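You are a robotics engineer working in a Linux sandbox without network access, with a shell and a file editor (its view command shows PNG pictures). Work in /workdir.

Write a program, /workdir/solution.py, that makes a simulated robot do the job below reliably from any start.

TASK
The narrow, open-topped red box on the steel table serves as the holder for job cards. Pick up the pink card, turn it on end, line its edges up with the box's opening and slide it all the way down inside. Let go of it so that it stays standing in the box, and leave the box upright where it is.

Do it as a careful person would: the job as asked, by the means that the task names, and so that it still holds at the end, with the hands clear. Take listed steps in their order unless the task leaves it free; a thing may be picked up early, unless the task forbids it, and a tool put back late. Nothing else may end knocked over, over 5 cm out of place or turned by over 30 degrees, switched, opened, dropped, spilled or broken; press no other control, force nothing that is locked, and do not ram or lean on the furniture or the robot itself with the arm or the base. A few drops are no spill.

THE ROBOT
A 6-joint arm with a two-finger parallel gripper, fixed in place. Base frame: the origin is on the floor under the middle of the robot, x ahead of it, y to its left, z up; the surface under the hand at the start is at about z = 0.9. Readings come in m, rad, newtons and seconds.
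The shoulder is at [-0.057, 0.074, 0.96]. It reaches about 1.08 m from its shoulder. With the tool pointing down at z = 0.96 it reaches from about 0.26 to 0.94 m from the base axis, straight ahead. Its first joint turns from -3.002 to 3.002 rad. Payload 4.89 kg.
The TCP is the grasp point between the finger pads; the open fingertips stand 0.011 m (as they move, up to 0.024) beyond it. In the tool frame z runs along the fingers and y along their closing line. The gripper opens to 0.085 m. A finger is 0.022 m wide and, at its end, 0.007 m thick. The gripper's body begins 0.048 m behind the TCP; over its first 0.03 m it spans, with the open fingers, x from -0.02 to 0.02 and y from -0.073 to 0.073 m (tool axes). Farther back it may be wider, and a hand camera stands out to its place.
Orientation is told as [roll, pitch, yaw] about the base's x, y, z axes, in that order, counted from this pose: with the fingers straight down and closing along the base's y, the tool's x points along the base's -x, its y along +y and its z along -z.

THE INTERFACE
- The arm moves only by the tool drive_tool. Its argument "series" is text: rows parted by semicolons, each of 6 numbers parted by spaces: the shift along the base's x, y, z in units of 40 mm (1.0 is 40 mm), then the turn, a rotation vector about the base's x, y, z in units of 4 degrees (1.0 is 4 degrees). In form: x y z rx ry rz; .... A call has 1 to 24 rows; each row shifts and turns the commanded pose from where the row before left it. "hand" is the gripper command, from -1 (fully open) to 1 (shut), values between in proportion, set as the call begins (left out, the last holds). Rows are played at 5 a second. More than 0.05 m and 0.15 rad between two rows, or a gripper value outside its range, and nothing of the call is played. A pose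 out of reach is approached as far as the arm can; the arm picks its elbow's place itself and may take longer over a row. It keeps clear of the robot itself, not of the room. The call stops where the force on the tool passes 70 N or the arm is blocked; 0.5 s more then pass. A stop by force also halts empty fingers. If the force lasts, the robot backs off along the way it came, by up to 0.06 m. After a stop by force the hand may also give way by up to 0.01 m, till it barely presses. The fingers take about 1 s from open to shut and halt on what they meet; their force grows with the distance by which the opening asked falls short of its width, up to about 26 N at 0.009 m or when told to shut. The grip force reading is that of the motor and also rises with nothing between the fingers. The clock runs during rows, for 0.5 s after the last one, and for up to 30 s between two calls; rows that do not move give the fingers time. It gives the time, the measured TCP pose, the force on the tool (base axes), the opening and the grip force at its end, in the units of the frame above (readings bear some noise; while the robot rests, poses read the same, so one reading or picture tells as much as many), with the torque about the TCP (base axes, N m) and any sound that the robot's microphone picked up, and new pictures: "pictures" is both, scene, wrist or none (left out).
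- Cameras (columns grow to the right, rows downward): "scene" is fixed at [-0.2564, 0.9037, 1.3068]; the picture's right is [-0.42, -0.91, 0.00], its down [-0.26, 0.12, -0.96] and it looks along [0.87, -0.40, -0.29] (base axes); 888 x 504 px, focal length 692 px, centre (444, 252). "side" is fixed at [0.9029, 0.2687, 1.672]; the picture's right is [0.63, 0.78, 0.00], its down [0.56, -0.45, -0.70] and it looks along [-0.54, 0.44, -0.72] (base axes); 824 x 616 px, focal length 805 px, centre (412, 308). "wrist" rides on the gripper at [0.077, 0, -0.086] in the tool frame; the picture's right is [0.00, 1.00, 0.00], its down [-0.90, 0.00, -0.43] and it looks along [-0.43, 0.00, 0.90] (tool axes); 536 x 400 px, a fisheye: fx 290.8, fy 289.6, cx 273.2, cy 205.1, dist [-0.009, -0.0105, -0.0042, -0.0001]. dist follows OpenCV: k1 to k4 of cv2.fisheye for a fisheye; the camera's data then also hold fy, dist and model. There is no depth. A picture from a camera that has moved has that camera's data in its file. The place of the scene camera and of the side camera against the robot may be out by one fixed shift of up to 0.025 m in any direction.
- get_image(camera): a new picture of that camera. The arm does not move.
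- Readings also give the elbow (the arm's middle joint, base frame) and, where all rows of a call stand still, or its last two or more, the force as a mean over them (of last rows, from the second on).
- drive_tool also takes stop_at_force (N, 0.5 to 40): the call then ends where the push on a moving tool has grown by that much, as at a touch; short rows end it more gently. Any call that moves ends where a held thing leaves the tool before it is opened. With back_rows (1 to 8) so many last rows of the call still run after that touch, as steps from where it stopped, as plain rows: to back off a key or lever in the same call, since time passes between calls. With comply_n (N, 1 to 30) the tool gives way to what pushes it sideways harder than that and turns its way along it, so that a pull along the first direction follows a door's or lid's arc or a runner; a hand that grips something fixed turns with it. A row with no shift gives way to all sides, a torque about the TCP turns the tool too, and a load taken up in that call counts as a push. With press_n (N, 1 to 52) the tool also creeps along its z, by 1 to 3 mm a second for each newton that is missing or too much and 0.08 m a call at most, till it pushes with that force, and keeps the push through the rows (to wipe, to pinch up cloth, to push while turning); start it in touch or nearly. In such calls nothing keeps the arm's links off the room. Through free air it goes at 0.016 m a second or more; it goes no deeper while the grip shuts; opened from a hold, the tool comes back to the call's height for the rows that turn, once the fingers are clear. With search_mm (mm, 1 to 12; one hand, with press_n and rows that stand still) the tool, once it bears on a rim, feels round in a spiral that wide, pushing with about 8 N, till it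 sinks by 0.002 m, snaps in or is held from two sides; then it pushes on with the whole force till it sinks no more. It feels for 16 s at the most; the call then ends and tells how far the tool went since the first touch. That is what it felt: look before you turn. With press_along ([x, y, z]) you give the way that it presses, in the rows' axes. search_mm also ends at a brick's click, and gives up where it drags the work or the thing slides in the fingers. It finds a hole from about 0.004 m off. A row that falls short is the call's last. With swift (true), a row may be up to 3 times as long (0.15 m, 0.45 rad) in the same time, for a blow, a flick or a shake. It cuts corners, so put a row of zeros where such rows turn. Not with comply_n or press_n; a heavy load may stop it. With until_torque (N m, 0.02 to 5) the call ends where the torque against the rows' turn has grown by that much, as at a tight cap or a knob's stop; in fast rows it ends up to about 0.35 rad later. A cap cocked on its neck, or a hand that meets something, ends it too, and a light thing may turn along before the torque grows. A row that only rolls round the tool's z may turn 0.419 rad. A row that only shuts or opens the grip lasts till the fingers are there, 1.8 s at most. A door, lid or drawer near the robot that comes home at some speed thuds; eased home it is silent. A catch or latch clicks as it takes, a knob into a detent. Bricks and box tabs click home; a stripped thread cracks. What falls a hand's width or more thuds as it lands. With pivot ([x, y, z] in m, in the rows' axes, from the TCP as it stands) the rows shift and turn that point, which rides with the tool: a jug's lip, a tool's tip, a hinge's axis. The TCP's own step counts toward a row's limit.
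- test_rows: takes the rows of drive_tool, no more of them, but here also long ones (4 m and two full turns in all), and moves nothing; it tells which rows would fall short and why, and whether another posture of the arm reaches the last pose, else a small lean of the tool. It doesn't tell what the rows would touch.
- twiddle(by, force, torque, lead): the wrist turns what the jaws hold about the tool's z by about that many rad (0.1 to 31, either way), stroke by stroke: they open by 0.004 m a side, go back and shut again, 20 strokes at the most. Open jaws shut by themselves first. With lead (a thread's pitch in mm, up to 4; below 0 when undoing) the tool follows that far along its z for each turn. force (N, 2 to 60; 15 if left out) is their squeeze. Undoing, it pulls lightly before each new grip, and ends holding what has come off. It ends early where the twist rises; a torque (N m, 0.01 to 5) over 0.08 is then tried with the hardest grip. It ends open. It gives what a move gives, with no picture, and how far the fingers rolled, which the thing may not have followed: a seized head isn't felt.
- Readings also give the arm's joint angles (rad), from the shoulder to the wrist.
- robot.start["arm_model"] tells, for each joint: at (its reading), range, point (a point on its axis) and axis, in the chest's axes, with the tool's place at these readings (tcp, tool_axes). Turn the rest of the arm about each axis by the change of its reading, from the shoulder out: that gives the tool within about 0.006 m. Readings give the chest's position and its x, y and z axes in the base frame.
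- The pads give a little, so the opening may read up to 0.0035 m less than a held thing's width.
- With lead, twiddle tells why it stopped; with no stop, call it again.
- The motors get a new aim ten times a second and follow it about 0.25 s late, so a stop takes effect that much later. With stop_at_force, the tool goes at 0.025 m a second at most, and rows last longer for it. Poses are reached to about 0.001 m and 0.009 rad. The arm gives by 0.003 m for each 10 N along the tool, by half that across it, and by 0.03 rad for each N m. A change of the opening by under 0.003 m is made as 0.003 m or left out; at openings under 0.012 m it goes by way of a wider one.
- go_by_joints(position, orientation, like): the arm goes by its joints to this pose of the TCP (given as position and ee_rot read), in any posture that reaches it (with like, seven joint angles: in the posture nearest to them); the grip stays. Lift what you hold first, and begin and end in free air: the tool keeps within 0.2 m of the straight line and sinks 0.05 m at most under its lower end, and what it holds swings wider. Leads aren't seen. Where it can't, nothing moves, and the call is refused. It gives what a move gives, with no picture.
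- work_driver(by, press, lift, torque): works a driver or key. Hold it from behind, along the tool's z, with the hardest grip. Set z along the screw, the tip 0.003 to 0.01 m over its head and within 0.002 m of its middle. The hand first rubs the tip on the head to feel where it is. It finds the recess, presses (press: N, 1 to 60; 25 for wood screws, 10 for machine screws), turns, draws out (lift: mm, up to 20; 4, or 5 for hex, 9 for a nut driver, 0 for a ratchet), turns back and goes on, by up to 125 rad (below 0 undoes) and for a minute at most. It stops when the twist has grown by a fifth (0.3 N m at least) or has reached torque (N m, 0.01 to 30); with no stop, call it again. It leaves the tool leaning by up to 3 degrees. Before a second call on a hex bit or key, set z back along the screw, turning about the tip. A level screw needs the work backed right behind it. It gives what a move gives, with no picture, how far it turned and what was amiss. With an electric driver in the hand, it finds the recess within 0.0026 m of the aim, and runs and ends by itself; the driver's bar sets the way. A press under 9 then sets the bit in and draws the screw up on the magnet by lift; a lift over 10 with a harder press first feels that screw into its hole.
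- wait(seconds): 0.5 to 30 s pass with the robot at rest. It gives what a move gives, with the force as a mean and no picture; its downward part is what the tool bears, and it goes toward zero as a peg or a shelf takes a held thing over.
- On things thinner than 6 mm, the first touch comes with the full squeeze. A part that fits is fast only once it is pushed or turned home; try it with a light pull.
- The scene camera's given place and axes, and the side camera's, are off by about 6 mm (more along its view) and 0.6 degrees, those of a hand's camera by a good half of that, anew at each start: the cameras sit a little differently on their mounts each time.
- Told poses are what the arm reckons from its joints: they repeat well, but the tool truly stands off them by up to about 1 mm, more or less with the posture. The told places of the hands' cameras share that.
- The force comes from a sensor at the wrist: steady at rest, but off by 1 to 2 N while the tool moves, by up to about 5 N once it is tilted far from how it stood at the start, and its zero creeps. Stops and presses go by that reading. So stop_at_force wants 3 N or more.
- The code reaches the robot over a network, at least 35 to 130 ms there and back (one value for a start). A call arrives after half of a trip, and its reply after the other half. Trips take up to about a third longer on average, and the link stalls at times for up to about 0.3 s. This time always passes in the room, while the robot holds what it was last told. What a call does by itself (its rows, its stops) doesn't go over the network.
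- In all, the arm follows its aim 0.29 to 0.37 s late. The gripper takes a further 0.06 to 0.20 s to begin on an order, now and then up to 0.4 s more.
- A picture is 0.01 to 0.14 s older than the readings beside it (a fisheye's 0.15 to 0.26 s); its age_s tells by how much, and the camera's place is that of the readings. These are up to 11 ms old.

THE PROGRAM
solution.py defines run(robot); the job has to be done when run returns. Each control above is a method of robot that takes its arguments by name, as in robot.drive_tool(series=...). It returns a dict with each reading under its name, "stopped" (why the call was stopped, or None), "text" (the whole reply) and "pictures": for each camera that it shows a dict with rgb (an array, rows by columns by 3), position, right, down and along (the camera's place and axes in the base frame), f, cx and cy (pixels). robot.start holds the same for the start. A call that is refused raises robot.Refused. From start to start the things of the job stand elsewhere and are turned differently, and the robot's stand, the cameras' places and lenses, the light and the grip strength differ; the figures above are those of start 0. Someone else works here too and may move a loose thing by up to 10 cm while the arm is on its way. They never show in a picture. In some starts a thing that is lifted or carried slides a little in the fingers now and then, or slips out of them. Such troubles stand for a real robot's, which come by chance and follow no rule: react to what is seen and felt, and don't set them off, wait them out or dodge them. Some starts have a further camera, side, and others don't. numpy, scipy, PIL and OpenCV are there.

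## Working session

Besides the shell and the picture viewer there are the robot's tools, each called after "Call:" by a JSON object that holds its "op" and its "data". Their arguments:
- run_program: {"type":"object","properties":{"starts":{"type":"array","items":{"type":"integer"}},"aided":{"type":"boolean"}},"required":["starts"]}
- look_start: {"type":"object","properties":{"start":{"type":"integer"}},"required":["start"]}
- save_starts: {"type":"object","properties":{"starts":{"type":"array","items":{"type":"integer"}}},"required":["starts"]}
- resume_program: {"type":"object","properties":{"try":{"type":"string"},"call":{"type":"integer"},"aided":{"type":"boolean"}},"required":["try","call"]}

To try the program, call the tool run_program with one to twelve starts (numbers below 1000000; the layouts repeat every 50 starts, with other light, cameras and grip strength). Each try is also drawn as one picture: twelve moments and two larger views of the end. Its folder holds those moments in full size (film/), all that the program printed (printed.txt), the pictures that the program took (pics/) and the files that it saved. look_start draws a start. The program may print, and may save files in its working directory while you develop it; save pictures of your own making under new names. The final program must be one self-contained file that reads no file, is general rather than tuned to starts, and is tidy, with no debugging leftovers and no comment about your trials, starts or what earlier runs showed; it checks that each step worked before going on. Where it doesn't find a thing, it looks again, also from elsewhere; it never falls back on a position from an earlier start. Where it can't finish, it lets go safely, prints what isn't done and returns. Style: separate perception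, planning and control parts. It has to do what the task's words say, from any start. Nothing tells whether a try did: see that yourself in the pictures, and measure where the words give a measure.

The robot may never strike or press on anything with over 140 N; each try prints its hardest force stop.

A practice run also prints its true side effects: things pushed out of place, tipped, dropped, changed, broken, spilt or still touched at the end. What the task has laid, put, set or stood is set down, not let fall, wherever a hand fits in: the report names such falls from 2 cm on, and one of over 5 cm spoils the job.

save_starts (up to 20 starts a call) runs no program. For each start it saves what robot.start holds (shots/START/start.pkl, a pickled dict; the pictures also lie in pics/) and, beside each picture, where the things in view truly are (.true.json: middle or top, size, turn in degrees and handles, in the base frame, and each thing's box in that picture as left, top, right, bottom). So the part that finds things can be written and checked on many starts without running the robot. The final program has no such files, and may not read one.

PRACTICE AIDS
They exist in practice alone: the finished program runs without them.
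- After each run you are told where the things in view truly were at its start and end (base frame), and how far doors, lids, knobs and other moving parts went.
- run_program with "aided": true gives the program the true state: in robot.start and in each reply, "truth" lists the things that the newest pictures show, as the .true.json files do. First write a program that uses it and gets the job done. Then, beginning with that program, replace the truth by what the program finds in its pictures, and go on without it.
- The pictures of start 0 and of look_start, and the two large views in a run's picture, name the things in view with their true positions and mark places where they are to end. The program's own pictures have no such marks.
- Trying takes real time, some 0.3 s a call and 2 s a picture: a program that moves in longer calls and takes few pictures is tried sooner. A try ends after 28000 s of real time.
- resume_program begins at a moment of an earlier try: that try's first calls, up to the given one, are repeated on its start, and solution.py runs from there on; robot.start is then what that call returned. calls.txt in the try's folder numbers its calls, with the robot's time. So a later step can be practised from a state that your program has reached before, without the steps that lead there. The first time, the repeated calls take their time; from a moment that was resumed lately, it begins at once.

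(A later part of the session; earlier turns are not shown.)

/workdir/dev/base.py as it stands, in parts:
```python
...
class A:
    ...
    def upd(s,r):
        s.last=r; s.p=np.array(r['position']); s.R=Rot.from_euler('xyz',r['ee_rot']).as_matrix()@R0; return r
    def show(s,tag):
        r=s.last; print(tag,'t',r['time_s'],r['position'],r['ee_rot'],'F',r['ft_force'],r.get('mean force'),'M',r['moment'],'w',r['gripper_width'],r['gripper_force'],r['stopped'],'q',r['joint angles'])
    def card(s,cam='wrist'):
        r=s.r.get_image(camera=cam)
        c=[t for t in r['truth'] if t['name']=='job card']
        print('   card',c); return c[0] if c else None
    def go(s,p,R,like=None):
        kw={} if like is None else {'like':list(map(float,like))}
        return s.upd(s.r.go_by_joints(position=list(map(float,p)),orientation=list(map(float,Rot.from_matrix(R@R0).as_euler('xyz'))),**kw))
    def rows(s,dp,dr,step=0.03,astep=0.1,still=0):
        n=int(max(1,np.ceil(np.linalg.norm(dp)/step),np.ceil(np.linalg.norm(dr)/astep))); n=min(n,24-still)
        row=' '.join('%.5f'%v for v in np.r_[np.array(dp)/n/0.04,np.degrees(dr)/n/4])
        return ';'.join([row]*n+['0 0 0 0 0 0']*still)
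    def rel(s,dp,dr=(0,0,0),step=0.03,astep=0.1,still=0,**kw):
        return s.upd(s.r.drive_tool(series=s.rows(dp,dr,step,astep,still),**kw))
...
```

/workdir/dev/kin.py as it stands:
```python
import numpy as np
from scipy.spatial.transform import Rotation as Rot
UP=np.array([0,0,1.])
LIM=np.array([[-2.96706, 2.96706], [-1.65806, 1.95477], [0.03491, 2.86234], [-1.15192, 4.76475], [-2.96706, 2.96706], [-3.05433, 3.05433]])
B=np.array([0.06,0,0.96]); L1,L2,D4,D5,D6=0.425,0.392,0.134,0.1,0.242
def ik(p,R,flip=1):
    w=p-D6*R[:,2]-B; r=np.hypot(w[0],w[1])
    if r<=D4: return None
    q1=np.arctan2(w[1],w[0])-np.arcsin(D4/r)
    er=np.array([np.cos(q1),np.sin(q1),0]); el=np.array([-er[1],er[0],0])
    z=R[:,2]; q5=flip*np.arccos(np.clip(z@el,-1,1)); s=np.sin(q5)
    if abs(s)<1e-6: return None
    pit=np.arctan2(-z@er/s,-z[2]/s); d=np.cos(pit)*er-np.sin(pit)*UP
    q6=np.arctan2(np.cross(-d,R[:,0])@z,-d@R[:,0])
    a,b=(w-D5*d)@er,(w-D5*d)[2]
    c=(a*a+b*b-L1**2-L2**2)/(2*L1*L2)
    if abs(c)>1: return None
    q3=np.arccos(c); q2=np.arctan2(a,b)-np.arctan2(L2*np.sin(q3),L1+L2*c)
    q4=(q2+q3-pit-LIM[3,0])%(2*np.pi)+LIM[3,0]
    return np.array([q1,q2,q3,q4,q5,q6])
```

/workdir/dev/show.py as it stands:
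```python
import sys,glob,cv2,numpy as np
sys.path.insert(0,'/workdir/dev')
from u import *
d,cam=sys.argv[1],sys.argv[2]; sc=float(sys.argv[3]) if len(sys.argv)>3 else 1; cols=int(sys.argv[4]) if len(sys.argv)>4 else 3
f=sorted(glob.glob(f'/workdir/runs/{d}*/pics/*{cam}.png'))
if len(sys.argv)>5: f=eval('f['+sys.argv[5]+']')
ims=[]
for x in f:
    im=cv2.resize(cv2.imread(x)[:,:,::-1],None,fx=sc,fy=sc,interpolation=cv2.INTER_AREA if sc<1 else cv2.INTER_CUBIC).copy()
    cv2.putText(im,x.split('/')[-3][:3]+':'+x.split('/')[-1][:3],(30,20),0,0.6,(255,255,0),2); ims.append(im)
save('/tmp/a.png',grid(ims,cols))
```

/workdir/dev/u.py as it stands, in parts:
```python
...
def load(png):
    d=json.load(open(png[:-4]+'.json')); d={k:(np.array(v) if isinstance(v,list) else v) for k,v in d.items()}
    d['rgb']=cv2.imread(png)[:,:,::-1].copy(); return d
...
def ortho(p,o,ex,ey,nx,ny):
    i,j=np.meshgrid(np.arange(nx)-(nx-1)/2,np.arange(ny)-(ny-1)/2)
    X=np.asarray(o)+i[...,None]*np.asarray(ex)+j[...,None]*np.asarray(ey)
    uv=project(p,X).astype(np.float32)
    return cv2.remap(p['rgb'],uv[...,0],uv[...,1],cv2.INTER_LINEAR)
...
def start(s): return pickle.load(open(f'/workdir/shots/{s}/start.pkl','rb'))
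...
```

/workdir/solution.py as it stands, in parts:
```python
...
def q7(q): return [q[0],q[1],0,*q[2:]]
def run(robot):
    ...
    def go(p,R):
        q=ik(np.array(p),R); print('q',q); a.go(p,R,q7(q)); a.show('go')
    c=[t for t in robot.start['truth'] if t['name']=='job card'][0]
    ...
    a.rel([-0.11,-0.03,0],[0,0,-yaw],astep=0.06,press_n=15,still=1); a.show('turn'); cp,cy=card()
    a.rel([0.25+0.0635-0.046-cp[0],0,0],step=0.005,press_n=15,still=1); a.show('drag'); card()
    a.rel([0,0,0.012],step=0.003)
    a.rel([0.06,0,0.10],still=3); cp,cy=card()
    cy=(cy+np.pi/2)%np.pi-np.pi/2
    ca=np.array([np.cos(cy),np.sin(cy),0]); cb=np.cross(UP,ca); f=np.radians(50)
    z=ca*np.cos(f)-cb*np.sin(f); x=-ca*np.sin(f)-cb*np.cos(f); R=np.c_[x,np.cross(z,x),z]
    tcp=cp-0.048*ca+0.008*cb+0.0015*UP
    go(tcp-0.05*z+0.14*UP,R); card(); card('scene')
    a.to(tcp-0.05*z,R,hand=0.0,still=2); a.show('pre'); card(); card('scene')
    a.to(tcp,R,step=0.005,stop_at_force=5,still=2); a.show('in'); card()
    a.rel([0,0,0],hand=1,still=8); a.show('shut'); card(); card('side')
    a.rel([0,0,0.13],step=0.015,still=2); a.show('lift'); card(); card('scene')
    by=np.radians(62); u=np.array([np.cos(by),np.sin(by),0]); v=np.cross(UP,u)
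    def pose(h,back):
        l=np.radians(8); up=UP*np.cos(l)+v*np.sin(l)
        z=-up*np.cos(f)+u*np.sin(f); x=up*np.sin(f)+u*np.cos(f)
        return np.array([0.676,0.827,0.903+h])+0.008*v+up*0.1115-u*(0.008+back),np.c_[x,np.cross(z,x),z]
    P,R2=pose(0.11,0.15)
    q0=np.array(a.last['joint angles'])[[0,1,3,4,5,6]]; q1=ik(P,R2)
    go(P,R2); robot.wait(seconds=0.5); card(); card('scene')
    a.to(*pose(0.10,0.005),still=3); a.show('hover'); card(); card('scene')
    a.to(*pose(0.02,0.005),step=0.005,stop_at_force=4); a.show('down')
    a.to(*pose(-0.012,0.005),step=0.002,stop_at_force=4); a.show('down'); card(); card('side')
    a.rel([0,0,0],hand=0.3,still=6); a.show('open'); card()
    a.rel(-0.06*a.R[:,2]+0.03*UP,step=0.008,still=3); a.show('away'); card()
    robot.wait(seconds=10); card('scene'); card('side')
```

View /tmp/a.png

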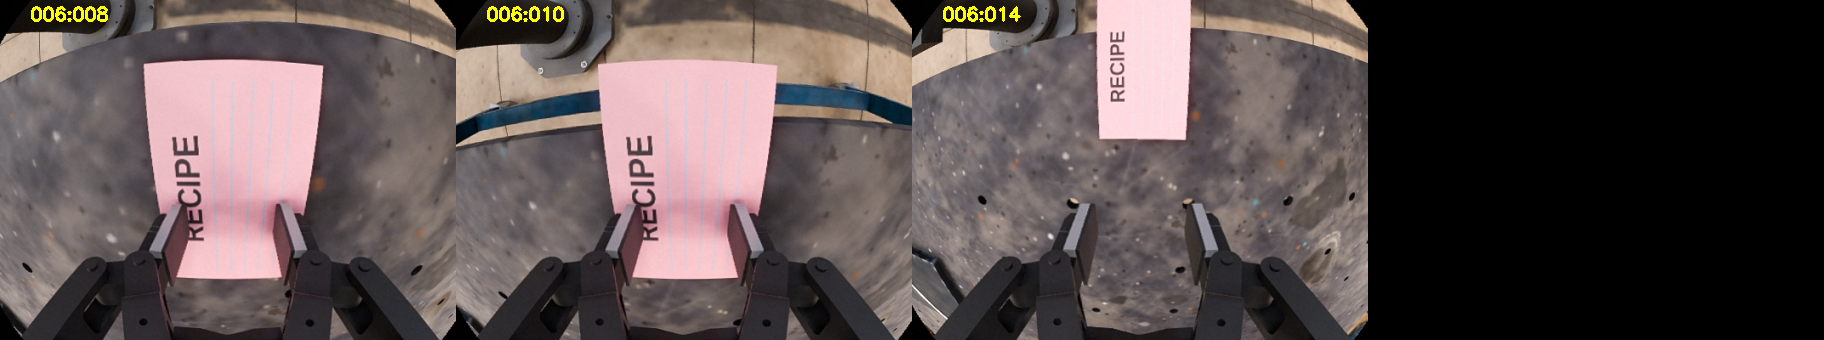

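```bash
cd /workdir; cat >> dev/kin.py <<'E'
def fk(q):
    er=np.array([np.cos(q[0]),np.sin(q[0]),0]); el=np.array([-er[1],er[0],0])
    pit=q[1]+q[2]-q[3]; d=np.cos(pit)*er-np.sin(pit)*UP
    w=B+L1*(np.sin(q[1])*er+np.cos(q[1])*UP)+L2*(np.sin(q[1]+q[2])*er+np.cos(q[1]+q[2])*UP)+D4*el+D5*d
    z=np.cos(q[4])*el+np.sin(q[4])*np.cross(el,d)
    x=-d*np.cos(q[5])+np.cross(z,-d)*np.sin(q[5])
    return w+D6*z,np.c_[x,np.cross(z,x),z]
def follow(a,qs,**kw):
    q=np.array(a.last['joint angles'])[[0,1,3,4,5,6]]; rows=[]; p,R=a.p,a.R
    for t in qs:
        n=int(np.ceil(np.abs(t-q).sum()/0.14))
        for k in range(1,n+1):
            p2,R2=fk(q+(t-q)*k/n)
            rows.append(' '.join('%.5f'%v for v in np.r_[(p2-p)/0.04,np.degrees(Rot.from_matrix(R2@R.T).as_rotvec())/4])); p,R=p2,R2
        q=t
    for i in range(0,len(rows),24): a.upd(a.r.drive_tool(series=';'.join(rows[i:i+24]),**kw))
E
python3 - <<'E'
s=open('/workdir/solution.py').read()
s=s[s.index('def q7'):]
s=s.replace("q=ik(np.array(p),R); print('q',q); a.go(p,R,q7(q)); a.show('go')","q=ik(np.array(p),R); print('q',q,fk(q)[0]-p); follow(a,[q]); a.show('go')")
s=s.replace("go(tcp-0.05*z+0.14*UP,R); card()","a.rel([0,0,0.12]); go(tcp-0.05*z+0.24*UP,R); go(tcp-0.05*z+0.12*UP,R); robot.wait(seconds=0.5); card()")
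s=s.replace("a.rel([0,0,0.13],step=0.015,still=2)","a.rel([0,0,0.2],step=0.015,still=2)")
s=s.replace("go(P,R2); robot","go(P+0.1*UP,R2); go(P,R2); robot")
open('/workdir/solution.py','w').write(open('/workdir/dev/base.py').read()+open('/workdir/dev/kin.py').read()+s)
E
```

```text
(no output)
```

Call:
{"op": "run_program", "data": {"starts": [0], "aided": true}}

```text
start 0: the program ran to its end; ended at 74 s after 50 calls; force stops 5, the hardest at 114 N; side effects: job card on the floor; job card was dropped, not set down; picture: runs/007_start0/film.png
truly, at the start (base frame, m): job card middle [0.431, 0.558, 0.901], turned 107.0 degrees; tea box top [0.676, 0.827, 0.903], turned 62.0 degrees
truly, at the end (base frame, m): job card middle [-0.027, 0.501, 0.001], turned 130.0 degrees; tea box top [0.676, 0.827, 0.903], turned 62.0 degrees
[0.2175, 0.5226, 0.8959] [-1.278, -0.265, 0.331] F [-3.5, 5.2, -7.0] None M [-0.17, 0.3, -0.42] w 0.0172 25.6 stopped in row 3: the force on the tool passed its limit at 114 N (the readings are from after the stop); the commanded pose is now the measured one q [1.3, 0.908, 0.0, 1.096, 0.791, 2.22, 1.625]
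q [0.7232 0.5778 1.29   2.734  1.3844 2.8039] [ 0. -0.  0.]
go t 52.3 [0.2178, 0.5304, 0.8872] [-1.079, -0.426, 0.035] F [-3.2, 6.8, -10.8] None M [-0.59, 0.22, -0.1] w 0.0 21.4 stopped in row 3: the force on the tool passed its limit at 96 N (the readings are from after the stop); the commanded pose is now the measured one q [1.253, 0.876, 0.0, 1.096, 0.918, 2.08, 1.777]
    []
    []
hover t 54.7 [0.2165, 0.5307, 0.8866] [-1.049, -0.421, -0.014] F [-1.1, 5.9, -7.5] None M [-0.37, 0.26, -0.18] w 0.0 21.4 stopped in row 3: the force on the tool passed its limit at 70 N (the readings are from after the stop); the commanded pose is now the measured one q [1.244, 0.869, 0.0, 1.1, 0.935, 2.051, 1.778]
    []
    []
down t 55.9 [0.2161, 0.5307, 0.8868] [-1.049, -0.419, -0.021] F [0.4, 4.7, -2.6] None M [-0.22, 0.18, -0.27] w 0.0 21.2 stopped in row 1: the force on the tool changed by as much as was asked; the commanded pose now lies on the row's line, as far along as the tool got q [1.243, 0.871, 0.0, 1.096, 0.932, 2.044, 1.782]
down t 57.0 [0.2164, 0.531, 0.8862] [-1.038, -0.424, -0.026] F [1.2, 4.5, 0.1] None M [-0.12, 0.17, -0.29] w 0.0 21.2 stopped in row 1: the force on the tool changed by as much as was asked; the commanded pose now lies on the row's line, as far along as the tool got q [1.243, 0.866, 0.0, 1.103, 0.944, 2.046, 1.784]
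    []
    []
open t 59.9 [0.2132, 0.5302, 0.8863] [-1.033, -0.426, -0.023] F [-10.6, 0.9, 4.9] [-8.28, 1.55, 4.44] M [0.01, 0.05, 0.13] w 0.0283 0.0 None q [1.246, 0.859, 0.0, 1.115, 0.955, 2.046, 1.782]
    []
away t 63.4 [0.2047, 0.5825, 0.9432] [-1.035, -0.426, -0.031] F [1.5, 4.5, 1.6] [1.41, 4.41, 1.55] M [-0.07, 0.15, -0.31] w 0.0299 0.0 None q [1.276, 0.962, 0.0, 0.766, 0.698, 2.012, 1.805]
    [{'name': 'job card', 'centre': [-0.027, 0.501, 0.001], 'size': [0.127, 0.076, 0.002], 'yaw': 130.0, 'tilt': 0, 'foot_top_z': [0.0, 0.002]}]
    [{'name': 'job card', 'centre': [-0.027, 0.501, 0.001], 'size': [0.127, 0.076, 0.002], 'yaw': 130.0, 'tilt': 0, 'foot_top_z': [0.0, 0.002]}]
    [{'name': 'job card', 'centre': [-0.027, 0.501, 0.001], 'size': [0.127, 0.076, 0.002], 'yaw': 130.0, 'tilt': 0, 'foot_top_z': [0.0, 0.002]}]
```

```bash
cd /workdir; cut -c1-250 runs/007*/printed.txt | sed "s/'name': 'job card', //; s/'size': \[0.127, 0.076, 0.002\], //" | tail -n +9 | head -24;  python3 dev/show.py 007 wrist 0.85 4 4:
```

```text
    [{'centre': [0.266, 0.513, 0.901], 'yaw': 180.0, 'tilt': 0, 'foot_top_z': [0.9, 0.903]}]
q [ 1.4299  0.9365  0.5561 -0.0782  2.4099  1.5708] [ 0.  0. -0.]
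go t 32.8 [0.2023, 0.5366, 1.1393] [-1.45, -0.033, 0.548] F [0.7, 4.0, 0.4] None M [-0.01, 0.05, -0.37] w 0.0473 0.0 None q [1.367, 0.859, 0.0, 0.637, 0.091, 2.32, 1.491]
q [1.4299 0.9647 0.8106 0.2045 2.4099 1.5708] [0. 0. 0.]
go t 33.8 [0.2016, 0.537, 1.1375] [-1.45, -0.033, 0.548] F [0.9, 3.7, 1.2] None M [0.11, 0.11, -0.36] w 0.0473 0.1 None q [1.368, 0.86, 0.0, 0.639, 0.094, 2.32, 1.491]
    [{'centre': [0.266, 0.513, 0.901], 'yaw': 180.0, 'tilt': 0, 'foot_top_z': [0.9, 0.903]}]
    [{'centre': [0.266, 0.513, 0.901], 'yaw': 180.0, 'tilt': 0, 'foot_top_z': [0.9, 0.903]}]
pre t 37.8 [0.1854, 0.5595, 0.902] [-1.571, -0.002, 0.701] F [0.1, 4.2, 0.7] [0.21, 4.32, 0.56] M [0.09, 0.05, -0.37] w 0.0424 0.0 None q [1.431, 1.079, 0.0, 0.909, 0.417, 2.412, 1.571]
    [{'centre': [-0.027, 0.501, 0.001], 'yaw': 130.0, 'tilt': 0, 'foot_top_z': [0.0, 0.002]}]
    [{'centre': [-0.027, 0.501, 0.001], 'yaw': 130.0, 'tilt': 0, 'foot_top_z': [0.0, 0.002]}]
in t 41.4 [0.2183, 0.5214, 0.9024] [-1.571, 0.0, 0.701] F [-0.1, 4.1, 0.6] [0.11, 4.17, 0.63] M [0.07, 0.06, -0.34] w 0.0424 0.1 None q [1.377, 0.979, 0.0, 1.11, 0.52, 2.466, 1.571]
    [{'centre': [-0.027, 0.501, 0.001], 'yaw': 130.0, 'tilt': 0, 'foot_top_z': [0.0, 0.002]}]
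shut t 44.9 [0.2187, 0.5212, 0.8944] [-1.553, 0.005, 0.701] F [-2.1, 1.9, -32.5] [-1.6, 2.64, -26.53] M [0.48, 0.61, -0.29] w 0.0117 26.1 None q [1.375, 0.976, 0.0, 1.126, 0.562, 2.466, 1.543]
    [{'centre': [-0.027, 0.501, 0.001], 'yaw': 130.0, 'tilt': 0, 'foot_top_z': [0.0, 0.002]}]
    []
lift t 46.3 [0.2195, 0.521, 0.9018] [-1.533, 0.019, 0.702] F [-1.1, 4.9, -35.7] None M [0.25, 0.55, -0.22] w 0.0252 19.2 stopped in row 3: the held thing left the tool; the commanded pose is now the measured one q [1.375, 0.953, 0.0, 1.14, 0.583, 2.4
    []
    []
q [0.7232 0.5325 1.1019 2.5005 1.3844 2.8039] [ 0. -0.  0.]
go t 49.5 [0.2175, 0.5226, 0.8959] [-1.278, -0.265, 0.331] F [-3.5, 5.2, -7.0] None M [-0.17, 0.3, -0.42] w 0.0172 25.6 stopped in row 3: the force on the tool passed its limit at 114 N (the readings are from after the stop); the commanded pose is no
q [0.7232 0.5778 1.29   2.734  1.3844 2.8039] [ 0. -0.  0.]
go t 52.3 [0.2178, 0.5304, 0.8872] [-1.079, -0.426, 0.035] F [-3.2, 6.8, -10.8] None M [-0.59, 0.22, -0.1] w 0.0 21.4 stopped in row 3: the force on the tool passed its limit at 96 N (the readings are from after the stop); the commanded pose is now t
    []
    []
```

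View /tmp/a.png

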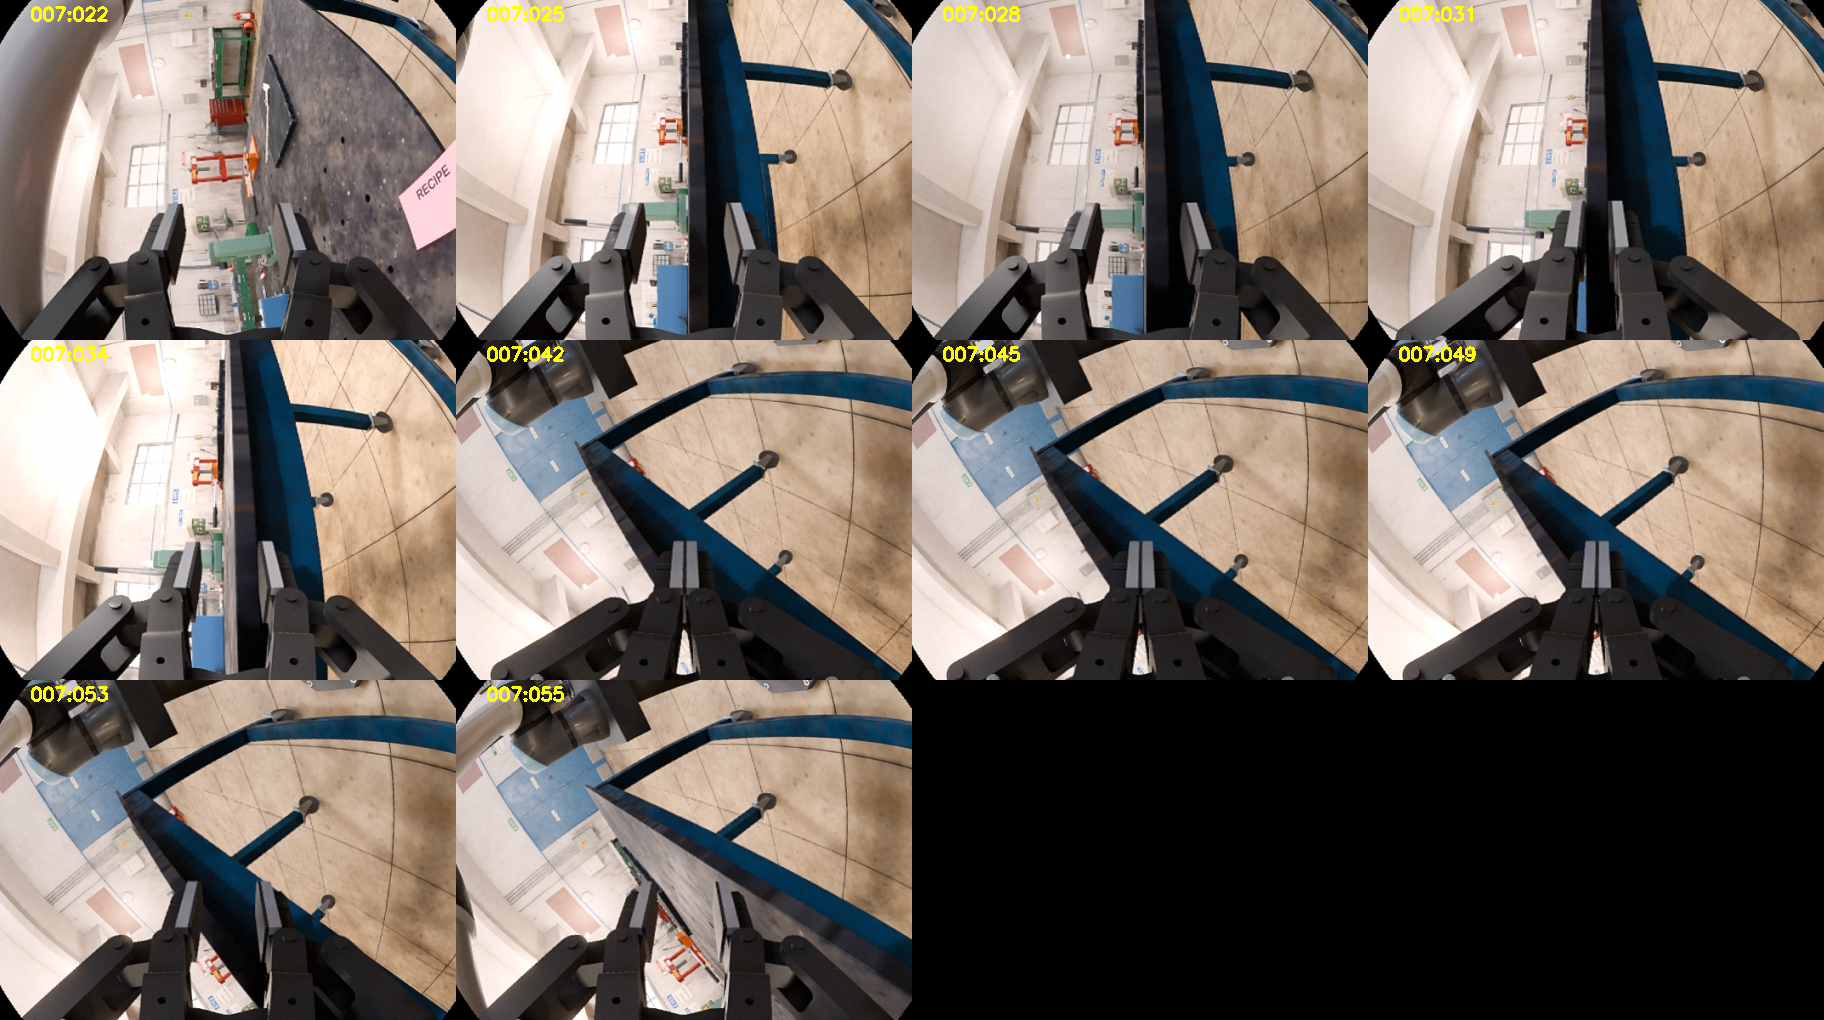

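```bash
cd /workdir; cat dev/base.py dev/kin.py > solution.py; cat >> solution.py <<'E'
def run(robot):
    a=A(robot); rng=np.random.default_rng(0)
    q0=np.array(a.last['joint angles'])[[0,1,3,4,5,6]]
    out=[]
    for i in range(500):
        if i<350: t=np.array([rng.uniform(0.5,1.5),rng.uniform(0,1.0),rng.uniform(0.6,2.0),rng.uniform(-0.6,0.7) if i%3 else rng.uniform(2.4,3.9),rng.uniform(1.7,2.9),rng.uniform(-3,3)])
        else: t=np.array([rng.uniform(-1,2),rng.uniform(-0.5,1.0),rng.uniform(1.5,2.7),rng.uniform(0.3,2.5),rng.uniform(0.4,2.7),rng.uniform(-2,3)])
        rows=[]; p,R=a.p,a.R
        for k in range(1,25):
            p2,R2=fk(q0+(t-q0)*k/24)
            rows.append(' '.join('%.5f'%v for v in np.r_[(p2-p)/0.04,np.degrees(Rot.from_matrix(R2@R.T).as_rotvec())/4])); p,R=p2,R2
        r=robot.test_rows(series=';'.join(rows))
        out.append((q0,t,r['text'],r.get('would fall short')))
        if i<8: print(t,r['text'],repr(r.get('would fall short')))
    pickle.dump(out,open('selfcol.pkl','wb'))
E
python3 - <<'E'
import sys; sys.path.insert(0,'/workdir/dev')
from u import *
import glob
for f in sorted(glob.glob('/workdir/runs/007*/pics/*wrist.png'))[:4]:
    p=load(f)
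    im=ortho(p,[0.25,0.62,0.9],[0,0.0005,0],[0.0005,0,0],60,201).astype(float).mean(1)[:,0]
    g=np.diff(im); k=np.argmin(g); print(f[-13:],p['position'],0.25+(k-99.5)*0.0005)
E
```

```text
000_wrist.png [0.1522 0.5162 1.2633] 0.22175
008_wrist.png [0.2509 0.5123 1.0084] 0.22625
010_wrist.png [0.2063 0.512  1.0085] 0.21125
014_wrist.png [0.2646 0.5122 1.1129] 0.22575
```

Call:
{"op": "run_program", "data": {"starts": [0]}}

```text
start 0: the program ran to its end; ended at 48 s after 500 calls; force stops 0; side effects: none; picture: runs/008_start0/film.png
truly, at the start (base frame, m): job card middle [0.431, 0.558, 0.901], turned 107.0 degrees; tea box top [0.676, 0.827, 0.903], turned 62.0 degrees
truly, at the end (base frame, m): job card middle [0.431, 0.558, 0.901], turned 107.0 degrees; tea box top [0.676, 0.827, 0.903], turned 62.0 degrees
[1.137  0.2698 0.6574 2.4248 2.6759 2.4765] every row is in reach None
[ 1.1066  0.7295  1.3611  0.6156  2.679  -2.9836] every row is in reach None
[ 1.3574  0.0336  1.6215 -0.3716  2.7358  0.2488] would fall short: row 23, 24 (row 23: the arm would meet the robot's body; short by 0.007 m and 0.122 rad; no clear posture reaches the last pose from here; it does with the tool turned by [-0.017, 0.07, 0.262] rad about the base axes) "row 23, 24 (row 23: the arm would meet the robot's body; short by 0.007 m and 0.122 rad; no clear posture reaches the last pose from here; it does with the tool turned by [-0.017, 0.07, 0.262] rad about the base axes)"
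[0.7997 0.4227 0.6396 2.5864 2.5047 0.8831] every row is in reach None
[1.1154 0.3837 1.9961 0.6751 2.5227 0.9028] every row is in reach None
[ 1.1884  0.3889  0.7891  0.3379  2.3304 -1.1385] every row is in reach None
[ 0.9858  0.8895  1.9077  2.9367  2.3858 -1.0688] every row is in reach None
[1.0943 0.3379 1.1483 0.5574 1.9726 0.7391] every row is in reach None
```

```bash
cd /workdir; ls runs/008*/; cat > /tmp/sc.py <<'E'
import sys,re,collections; sys.path.insert(0,'/workdir/dev')
from u import *; from kin import *
D=pickle.load(open(glob.glob('/workdir/runs/008*/selfcol.pkl')[0],'rb'))
free=[];hit=[];C=collections.Counter()
for q0,t,txt,w in D:
    k=25; why=None
    if w:
        m=re.search(r'\(row (\d+): ([^;]*);',w); k=int(m.group(1)); why=m.group(2)
    C[why]+=1
    free+= [q0+(t-q0)*j/24 for j in range(8,k)]
    if why and 'meet' in why: hit.append(q0+(t-q0)*k/24)
print(C)
def seg(P,a,b):
    t=np.clip((P-a)@(b-a)/((b-a)@(b-a)),0,1); return np.linalg.norm(P-a-t[:,None]*(b-a),axis=1)
def feats(q):
    p,R=fk(q); er=np.array([np.cos(q[0]),np.sin(q[0]),0]); el=np.array([-er[1],er[0],0])
    e=B+L1*(np.sin(q[1])*er+np.cos(q[1])*UP); w=e+L2*(np.sin(q[1]+q[2])*er+np.cos(q[1]+q[2])*UP)
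    S=np.array([[0,0,-.2],[0,0,-.15],[0,0,-.1],[0,0,-.06],[0,.05,-.04],[0,-.05,-.04],[0,.045,0],[0,-.045,0],[.085,0,-.095]])
    P=p+S@R.T
    return np.array([seg(P,e+0.007*el,w+0.007*el),seg(P,B+.138*el,e+.138*el),seg(P,B-0.5*UP,B+0.0*UP)])
Ff=np.array([feats(q) for q in free]); Fh=np.array([feats(q) for q in hit])
mn=Ff.min(0); print('min free dist\n',mn)
r=(Fh-mn).reshape(len(Fh),-1); print(len(hit)); o=np.argsort(r.min(1))
for i in o[::max(1,len(o)//25)].tolist()+o[-8:].tolist(): print(hit[i],divmod(r[i].argmin(),9),round(r[i].min(),3))
E
python3 /tmp/sc.py
```

```text
calls.txt
film
film.png
pics
printed.txt
selfcol.pkl
solution.py
Counter({None: 327, "the arm would meet the robot's body": 173})
min free dist
 [[0.1224 0.0995 0.0818 0.0655 0.0616 0.0597 0.0519 0.0562 0.0022]
 [0.1298 0.1324 0.143  0.127  0.0994 0.1056 0.0801 0.068  0.1415]
 [0.2083 0.2139 0.1817 0.1625 0.1348 0.1356 0.0999 0.108  0.1181]]
173
[ 0.3837  0.6063  2.352   1.1431  2.0911 -1.2603] (np.int64(2), np.int64(7)) -0.026
[ 1.1117  0.0782  1.6419 -0.1999  2.3993 -0.3879] (np.int64(0), np.int64(4)) -0.015
[ 0.8185  0.3103  1.7038 -0.1651  2.5186 -0.5752] (np.int64(0), np.int64(4)) -0.013
[ 1.0764  0.7954  1.0645 -0.2806  2.5705 -0.1446] (np.int64(0), np.int64(4)) -0.012
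[ 1.1761  0.6121  1.1946 -0.1078  2.329   2.4049] (np.int64(0), np.int64(5)) -0.01
[-0.6527  0.398   2.3869  1.1305  1.4473 -0.3621] (np.int64(1), np.int64(8)) -0.008
[ 0.5958  0.6022  1.8354 -0.0569  2.0932 -1.3244] (np.int64(0), np.int64(4)) -0.006
[ 1.3062  0.2551  1.148   0.0335  2.2581 -1.3723] (np.int64(0), np.int64(4)) -0.005
[ 1.2018  0.3658  1.4169 -0.036   2.3629 -0.8348] (np.int64(0), np.int64(4)) -0.004
[ 0.7735  0.7622  1.4926 -0.1739  1.8323 -1.9762] (np.int64(0), np.int64(4)) -0.002
[0.9005 0.837  1.4967 0.0483 2.2257 1.6695] (np.int64(0), np.int64(5)) -0.001
[0.9028 0.4252 1.0247 0.012  2.0424 1.0506] (np.int64(0), np.int64(5)) 0.0
[ 1.1832  0.7014  1.6779  0.0264  2.5203 -1.3162] (np.int64(0), np.int64(4)) 0.001
[0.8539 0.585  1.1032 0.074  2.2432 1.5656] (np.int64(0), np.int64(5)) 0.002
[ 0.9792  0.2818  1.3505  0.0332  2.469  -0.9341] (np.int64(0), np.int64(4)) 0.004
[ 0.788   0.7858  1.0582 -0.0832  2.7165  2.4326] (np.int64(0), np.int64(1)) 0.006
[ 0.7234  0.1232  1.4874  0.129   2.3705 -1.6623] (np.int64(0), np.int64(4)) 0.009
[ 1.2551  0.4851  1.5922  2.8758  2.7678 -1.4058] (np.int64(0), np.int64(0)) 0.012
[ 1.0182  0.3843  0.7486  2.5394  2.6762 -1.6456] (np.int64(0), np.int64(0)) 0.013
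[ 1.3277  0.4241  1.8168  3.29    2.645  -1.8303] (np.int64(0), np.int64(0)) 0.014
[ 1.17    0.3439  1.8347  0.5594  2.63   -2.0785] (np.int64(0), np.int64(0)) 0.014
[1.0331 0.0749 1.1496 0.4125 2.6004 1.5571] (np.int64(0), np.int64(0)) 0.015
[0.7235 0.8535 1.68   0.2072 2.5381 0.6658] (np.int64(0), np.int64(0)) 0.016
[ 1.3788  0.1478  0.9998  0.3434  2.5122 -2.3892] (np.int64(0), np.int64(0)) 0.016
[1.217  0.0773 1.1746 0.1004 2.2489 0.9331] (np.int64(0), np.int64(5)) 0.017
[1.2466 0.4618 1.0845 0.2579 2.4503 0.8107] (np.int64(0), np.int64(0)) 0.018
[0.8803 0.364  0.8579 0.1413 2.3546 1.0408] (np.int64(0), np.int64(0)) 0.02
[ 0.9462  0.1391  1.1774  0.195   2.3047 -2.2455] (np.int64(0), np.int64(0)) 0.021
[ 1.3387 -0.2439  1.9309  1.2477  0.8328  0.0988] (np.int64(0), np.int64(0)) 0.065
[ 1.1398 -0.2965  2.3333  1.9973  1.269   0.5246] (np.int64(0), np.int64(0)) 0.054
[ 0.931  -0.2895  1.895   1.3821  1.2177  1.0544] (np.int64(0), np.int64(0)) 0.055
[ 1.5731 -0.176   2.0862  0.7291  1.1087  0.0041] (np.int64(0), np.int64(0)) 0.058
[ 1.3387 -0.2439  1.9309  1.2477  0.8328  0.0988] (np.int64(0), np.int64(0)) 0.065
[ 0.6995 -0.3374  2.1422  0.6733  0.7986  0.1792] (np.int64(0), np.int64(0)) 0.066
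[ 1.8319 -0.0854  2.2708  1.2059  0.7256 -0.3289] (np.int64(0), np.int64(0)) 0.067
[ 0.9586 -0.302   2.4552  2.0863  0.7203  2.6247] (np.int64(0), np.int64(0)) 0.067
[ 1.5019 -0.2052  1.8663  2.4101  0.6107 -0.2509] (np.int64(0), np.int64(0)) 0.069
```

```bash
cd /workdir; cat dev/base.py dev/kin.py > solution.py; cat >> solution.py <<'E'
import re
def run(robot):
    a=A(robot); out=[]
    for hand in (-1,0.1):
      a.rel([0,0,0],hand=hand,still=6)
      q0=np.array(a.last['joint angles'])[[0,1,3,4,5,6]]
      for q6 in (-1.57,0,0.8,1.57,2.3,3.0):
        line=[]
        for q4 in (-0.2,0,0.15,0.3,0.45,0.6,0.8,1.0,1.3,1.6,2.0,2.5,3.0):
            m=np.array([1.0,0.4,1.2,q4,1.3,q6]); Q=[q0+(m-q0)*k/7 for k in range(1,8)]+[m+np.array([0,0,0,0,1.65*k/17,0]) for k in range(1,18)]
            rows=[]; p,R=a.p,a.R
            for q in Q:
                p2,R2=fk(q)
                rows.append(' '.join('%.5f'%v for v in np.r_[(p2-p)/0.04,np.degrees(Rot.from_matrix(R2@R.T).as_rotvec())/4])); p,R=p2,R2
            w=robot.test_rows(series=';'.join(rows)).get('would fall short')
            if w:
                g=re.search(r'\(row (\d+): ([^;]*); short by ([\d.]+) m and ([\d.]+)',w); k=int(g.group(1))
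                line.append('%.2f(%.2f)'%(Q[k-1][4],float(g.group(4))))
            else: line.append('  free    ')
        print(hand,'%5.2f'%q6,' '.join(line))
E
```

```text
(no output)
```

Call:
{"op": "run_program", "data": {"starts": [0], "aided": true}}

```text
start 0: the program ran to its end; ended at 20 s after 158 calls; force stops 0; side effects: none; picture: runs/009_start0/film.png
truly, at the start (base frame, m): job card middle [0.431, 0.558, 0.901], turned 107.0 degrees; tea box top [0.676, 0.827, 0.903], turned 62.0 degrees
truly, at the end (base frame, m): job card middle [0.431, 0.558, 0.901], turned 107.0 degrees; tea box top [0.676, 0.827, 0.903], turned 62.0 degrees
-1 -1.57 1.98(0.10) 2.08(0.09) 2.37(0.04) 2.46(0.05) 2.56(0.02) 2.66(0.02) 2.76(0.05) 2.76(0.04) 2.76(0.05) 2.76(0.09) 2.66(0.02) 2.66(0.04) 2.66(0.02)
-1  0.00 1.88(0.02)   free       free       free       free       free       free       free       free       free       free       free       free    
-1  0.80 1.79(0.09) 1.98(0.07) 2.27(0.02) 2.46(0.05) 2.66(0.10) 2.66(0.04) 2.66(0.02) 2.66(0.04) 2.66(0.05) 2.66(0.09) 2.56(0.02) 2.56(0.02) 2.66(0.10)
-1  1.57 1.98(0.10) 2.08(0.09) 2.37(0.04) 2.46(0.05) 2.56(0.02) 2.66(0.02) 2.76(0.05) 2.76(0.04) 2.76(0.05) 2.76(0.09) 2.66(0.02) 2.66(0.04) 2.66(0.02)
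-1  2.30 2.08(0.07) 2.37(0.07) 2.76(0.05) 2.95(0.09)   free       free       free       free       free       free       free       free       free    
-1  3.00 2.17(0.04)   free       free       free       free       free       free       free       free       free       free       free       free    
0.1 -1.57 1.98(0.10) 2.17(0.05) 2.46(0.09) 2.56(0.09) 2.66(0.02) 2.85(0.10) 2.85(0.05) 2.85(0.04) 2.85(0.05) 2.85(0.09) 2.76(0.02) 2.76(0.04) 2.76(0.02)
0.1  0.00 1.98(0.09)   free       free       free       free       free       free       free       free       free       free       free       free    
0.1  0.80 1.88(0.05) 2.27(0.04) 2.37(0.04) 2.85(0.10) 2.85(0.05) 2.85(0.04) 2.85(0.07) 2.85(0.09) 2.76(0.02) 2.76(0.05) 2.76(0.07) 2.76(0.07) 2.85(0.10)
0.1  1.57 1.98(0.10) 2.17(0.04) 2.46(0.09) 2.56(0.09) 2.66(0.02) 2.85(0.10) 2.85(0.05) 2.85(0.04) 2.85(0.05) 2.85(0.09) 2.76(0.02) 2.76(0.04) 2.76(0.02)
0.1  2.30 1.98(0.02) 2.76(0.10) 2.76(0.02)   free       free       free       free       free       free       free       free       free       free    
0.1  3.00 2.08(0.04)   free       free       free       free       free       free       free       free       free       free       free       free
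```

```bash
cd /workdir; cat > /tmp/c.py <<'E'
import sys; sys.path.insert(0,'/workdir/dev')
from u import *
for cam in ('wrist','scene','side'):
  print(cam)
  for s in range(30):
    d=start(s); p=d['pictures'][cam]
    T=[t for t in json.load(open(f'/workdir/shots/{s}/pics/000_{cam}.true.json'))['things'] if t['name']=='job card']
    if not T: continue
    x0,y0,x1,y1=T[0]['box']; im=p['rgb'].astype(float)
    w,h=x1-x0,y1-y0
    c=im[y0+h//3:y1-h//3+1,x0+w//3:x1-w//3+1].reshape(-1,3); c=np.median(c[c.sum(1)>=np.median(c.sum(1))],0)
    t=im[max(0,y0-30):y1+30,max(0,x0-30):x1+30].reshape(-1,3); t=np.median(t[t.sum(1)<0.7*c.sum()],0)
    l=np.log(c); lt=np.log(t)
    if s%2==0 or cam=='wrist': print(s,c.astype(int),t.astype(int),'rg %.2f bg %.2f | %.2f %.2f'%(l[0]-l[1],l[2]-l[1],lt[0]-lt[1],lt[2]-lt[1]))
E
python3 /tmp/c.py
```

```text
wrist
0 [249 206 212] [93 82 84] rg 0.19 bg 0.03 | 0.13 0.02
1 [-9223372036854775808 -9223372036854775808 -9223372036854775808] [-9223372036854775808 -9223372036854775808 -9223372036854775808] rg nan bg nan | nan nan
2 [217 191 197] [101  86  87] rg 0.13 bg 0.03 | 0.16 0.01
3 [255 248 255] [110 108 126] rg 0.03 bg 0.03 | 0.02 0.15
4 [128 101 105] [44 41 43] rg 0.23 bg 0.03 | 0.07 0.05
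5 [196 176 184] [83 81 88] rg 0.11 bg 0.04 | 0.02 0.08
6 [219 202 209] [98 93 93] rg 0.08 bg 0.03 | 0.05 0.00
7 [255 226 233] [97 90 92] rg 0.12 bg 0.03 | 0.07 0.02
8 [255 243 255] [108 101 109] rg 0.05 bg 0.05 | 0.07 0.08
9 [190 172 188] [70 69 77] rg 0.10 bg 0.09 | 0.01 0.11
10 [229 196 187] [91 80 72] rg 0.16 bg -0.05 | 0.13 -0.11
11 [-9223372036854775808 -9223372036854775808 -9223372036854775808] [-9223372036854775808 -9223372036854775808 -9223372036854775808] rg nan bg nan | nan nan
12 [222 193 197] [87 80 83] rg 0.14 bg 0.02 | 0.08 0.04
13 [192 171 176] [74 71 75] rg 0.12 bg 0.03 | 0.04 0.05
14 [206 189 196] [ 99  98 108] rg 0.09 bg 0.04 | 0.01 0.10
15 [249 200 207] [80 71 72] rg 0.22 bg 0.04 | 0.12 0.01
16 [213 178 182] [95 82 82] rg 0.18 bg 0.02 | 0.15 0.00
17 [218 180 184] [65 58 57] rg 0.19 bg 0.02 | 0.11 -0.02
18 [250 198 187] [122 102 102] rg 0.23 bg -0.06 | 0.18 0.00
19 [227 193 203] [77 73 76] rg 0.16 bg 0.05 | 0.05 0.04
20 [-9223372036854775808 -9223372036854775808 -9223372036854775808] [-9223372036854775808 -9223372036854775808 -9223372036854775808] rg nan bg nan | nan nan
21 [226 189 200] [78 71 75] rg 0.18 bg 0.06 | 0.09 0.05
numpy/_core/fromnumeric.py:3860: RuntimeWarning: Mean of empty slice.
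  return _methods._mean(a, axis=axis, dtype=dtype,
numpy/_core/_methods.py:144: RuntimeWarning: invalid value encountered in scalar divide
  ret = ret.dtype.type(ret / rcount)
numpy/_core/_methods.py:136: RuntimeWarning: invalid value encountered in divide
  ret = um.true_divide(
/tmp/c.py:14: RuntimeWarning: invalid value encountered in cast
  if s%2==0 or cam=='wrist': print(s,c.astype(int),t.astype(int),'rg %.2f bg %.2f | %.2f %.2f'%(l[0]-l[1],l[2]-l[1],lt[0]-lt[1],lt[2]-lt[1]))
Traceback (most recent call last):
  File "/tmp/c.py", line 9, in <module>
    x0,y0,x1,y1=T[0]['box']; im=p['rgb'].astype(float)
                ~~~~^^^^^^^
KeyError: 'box'
```

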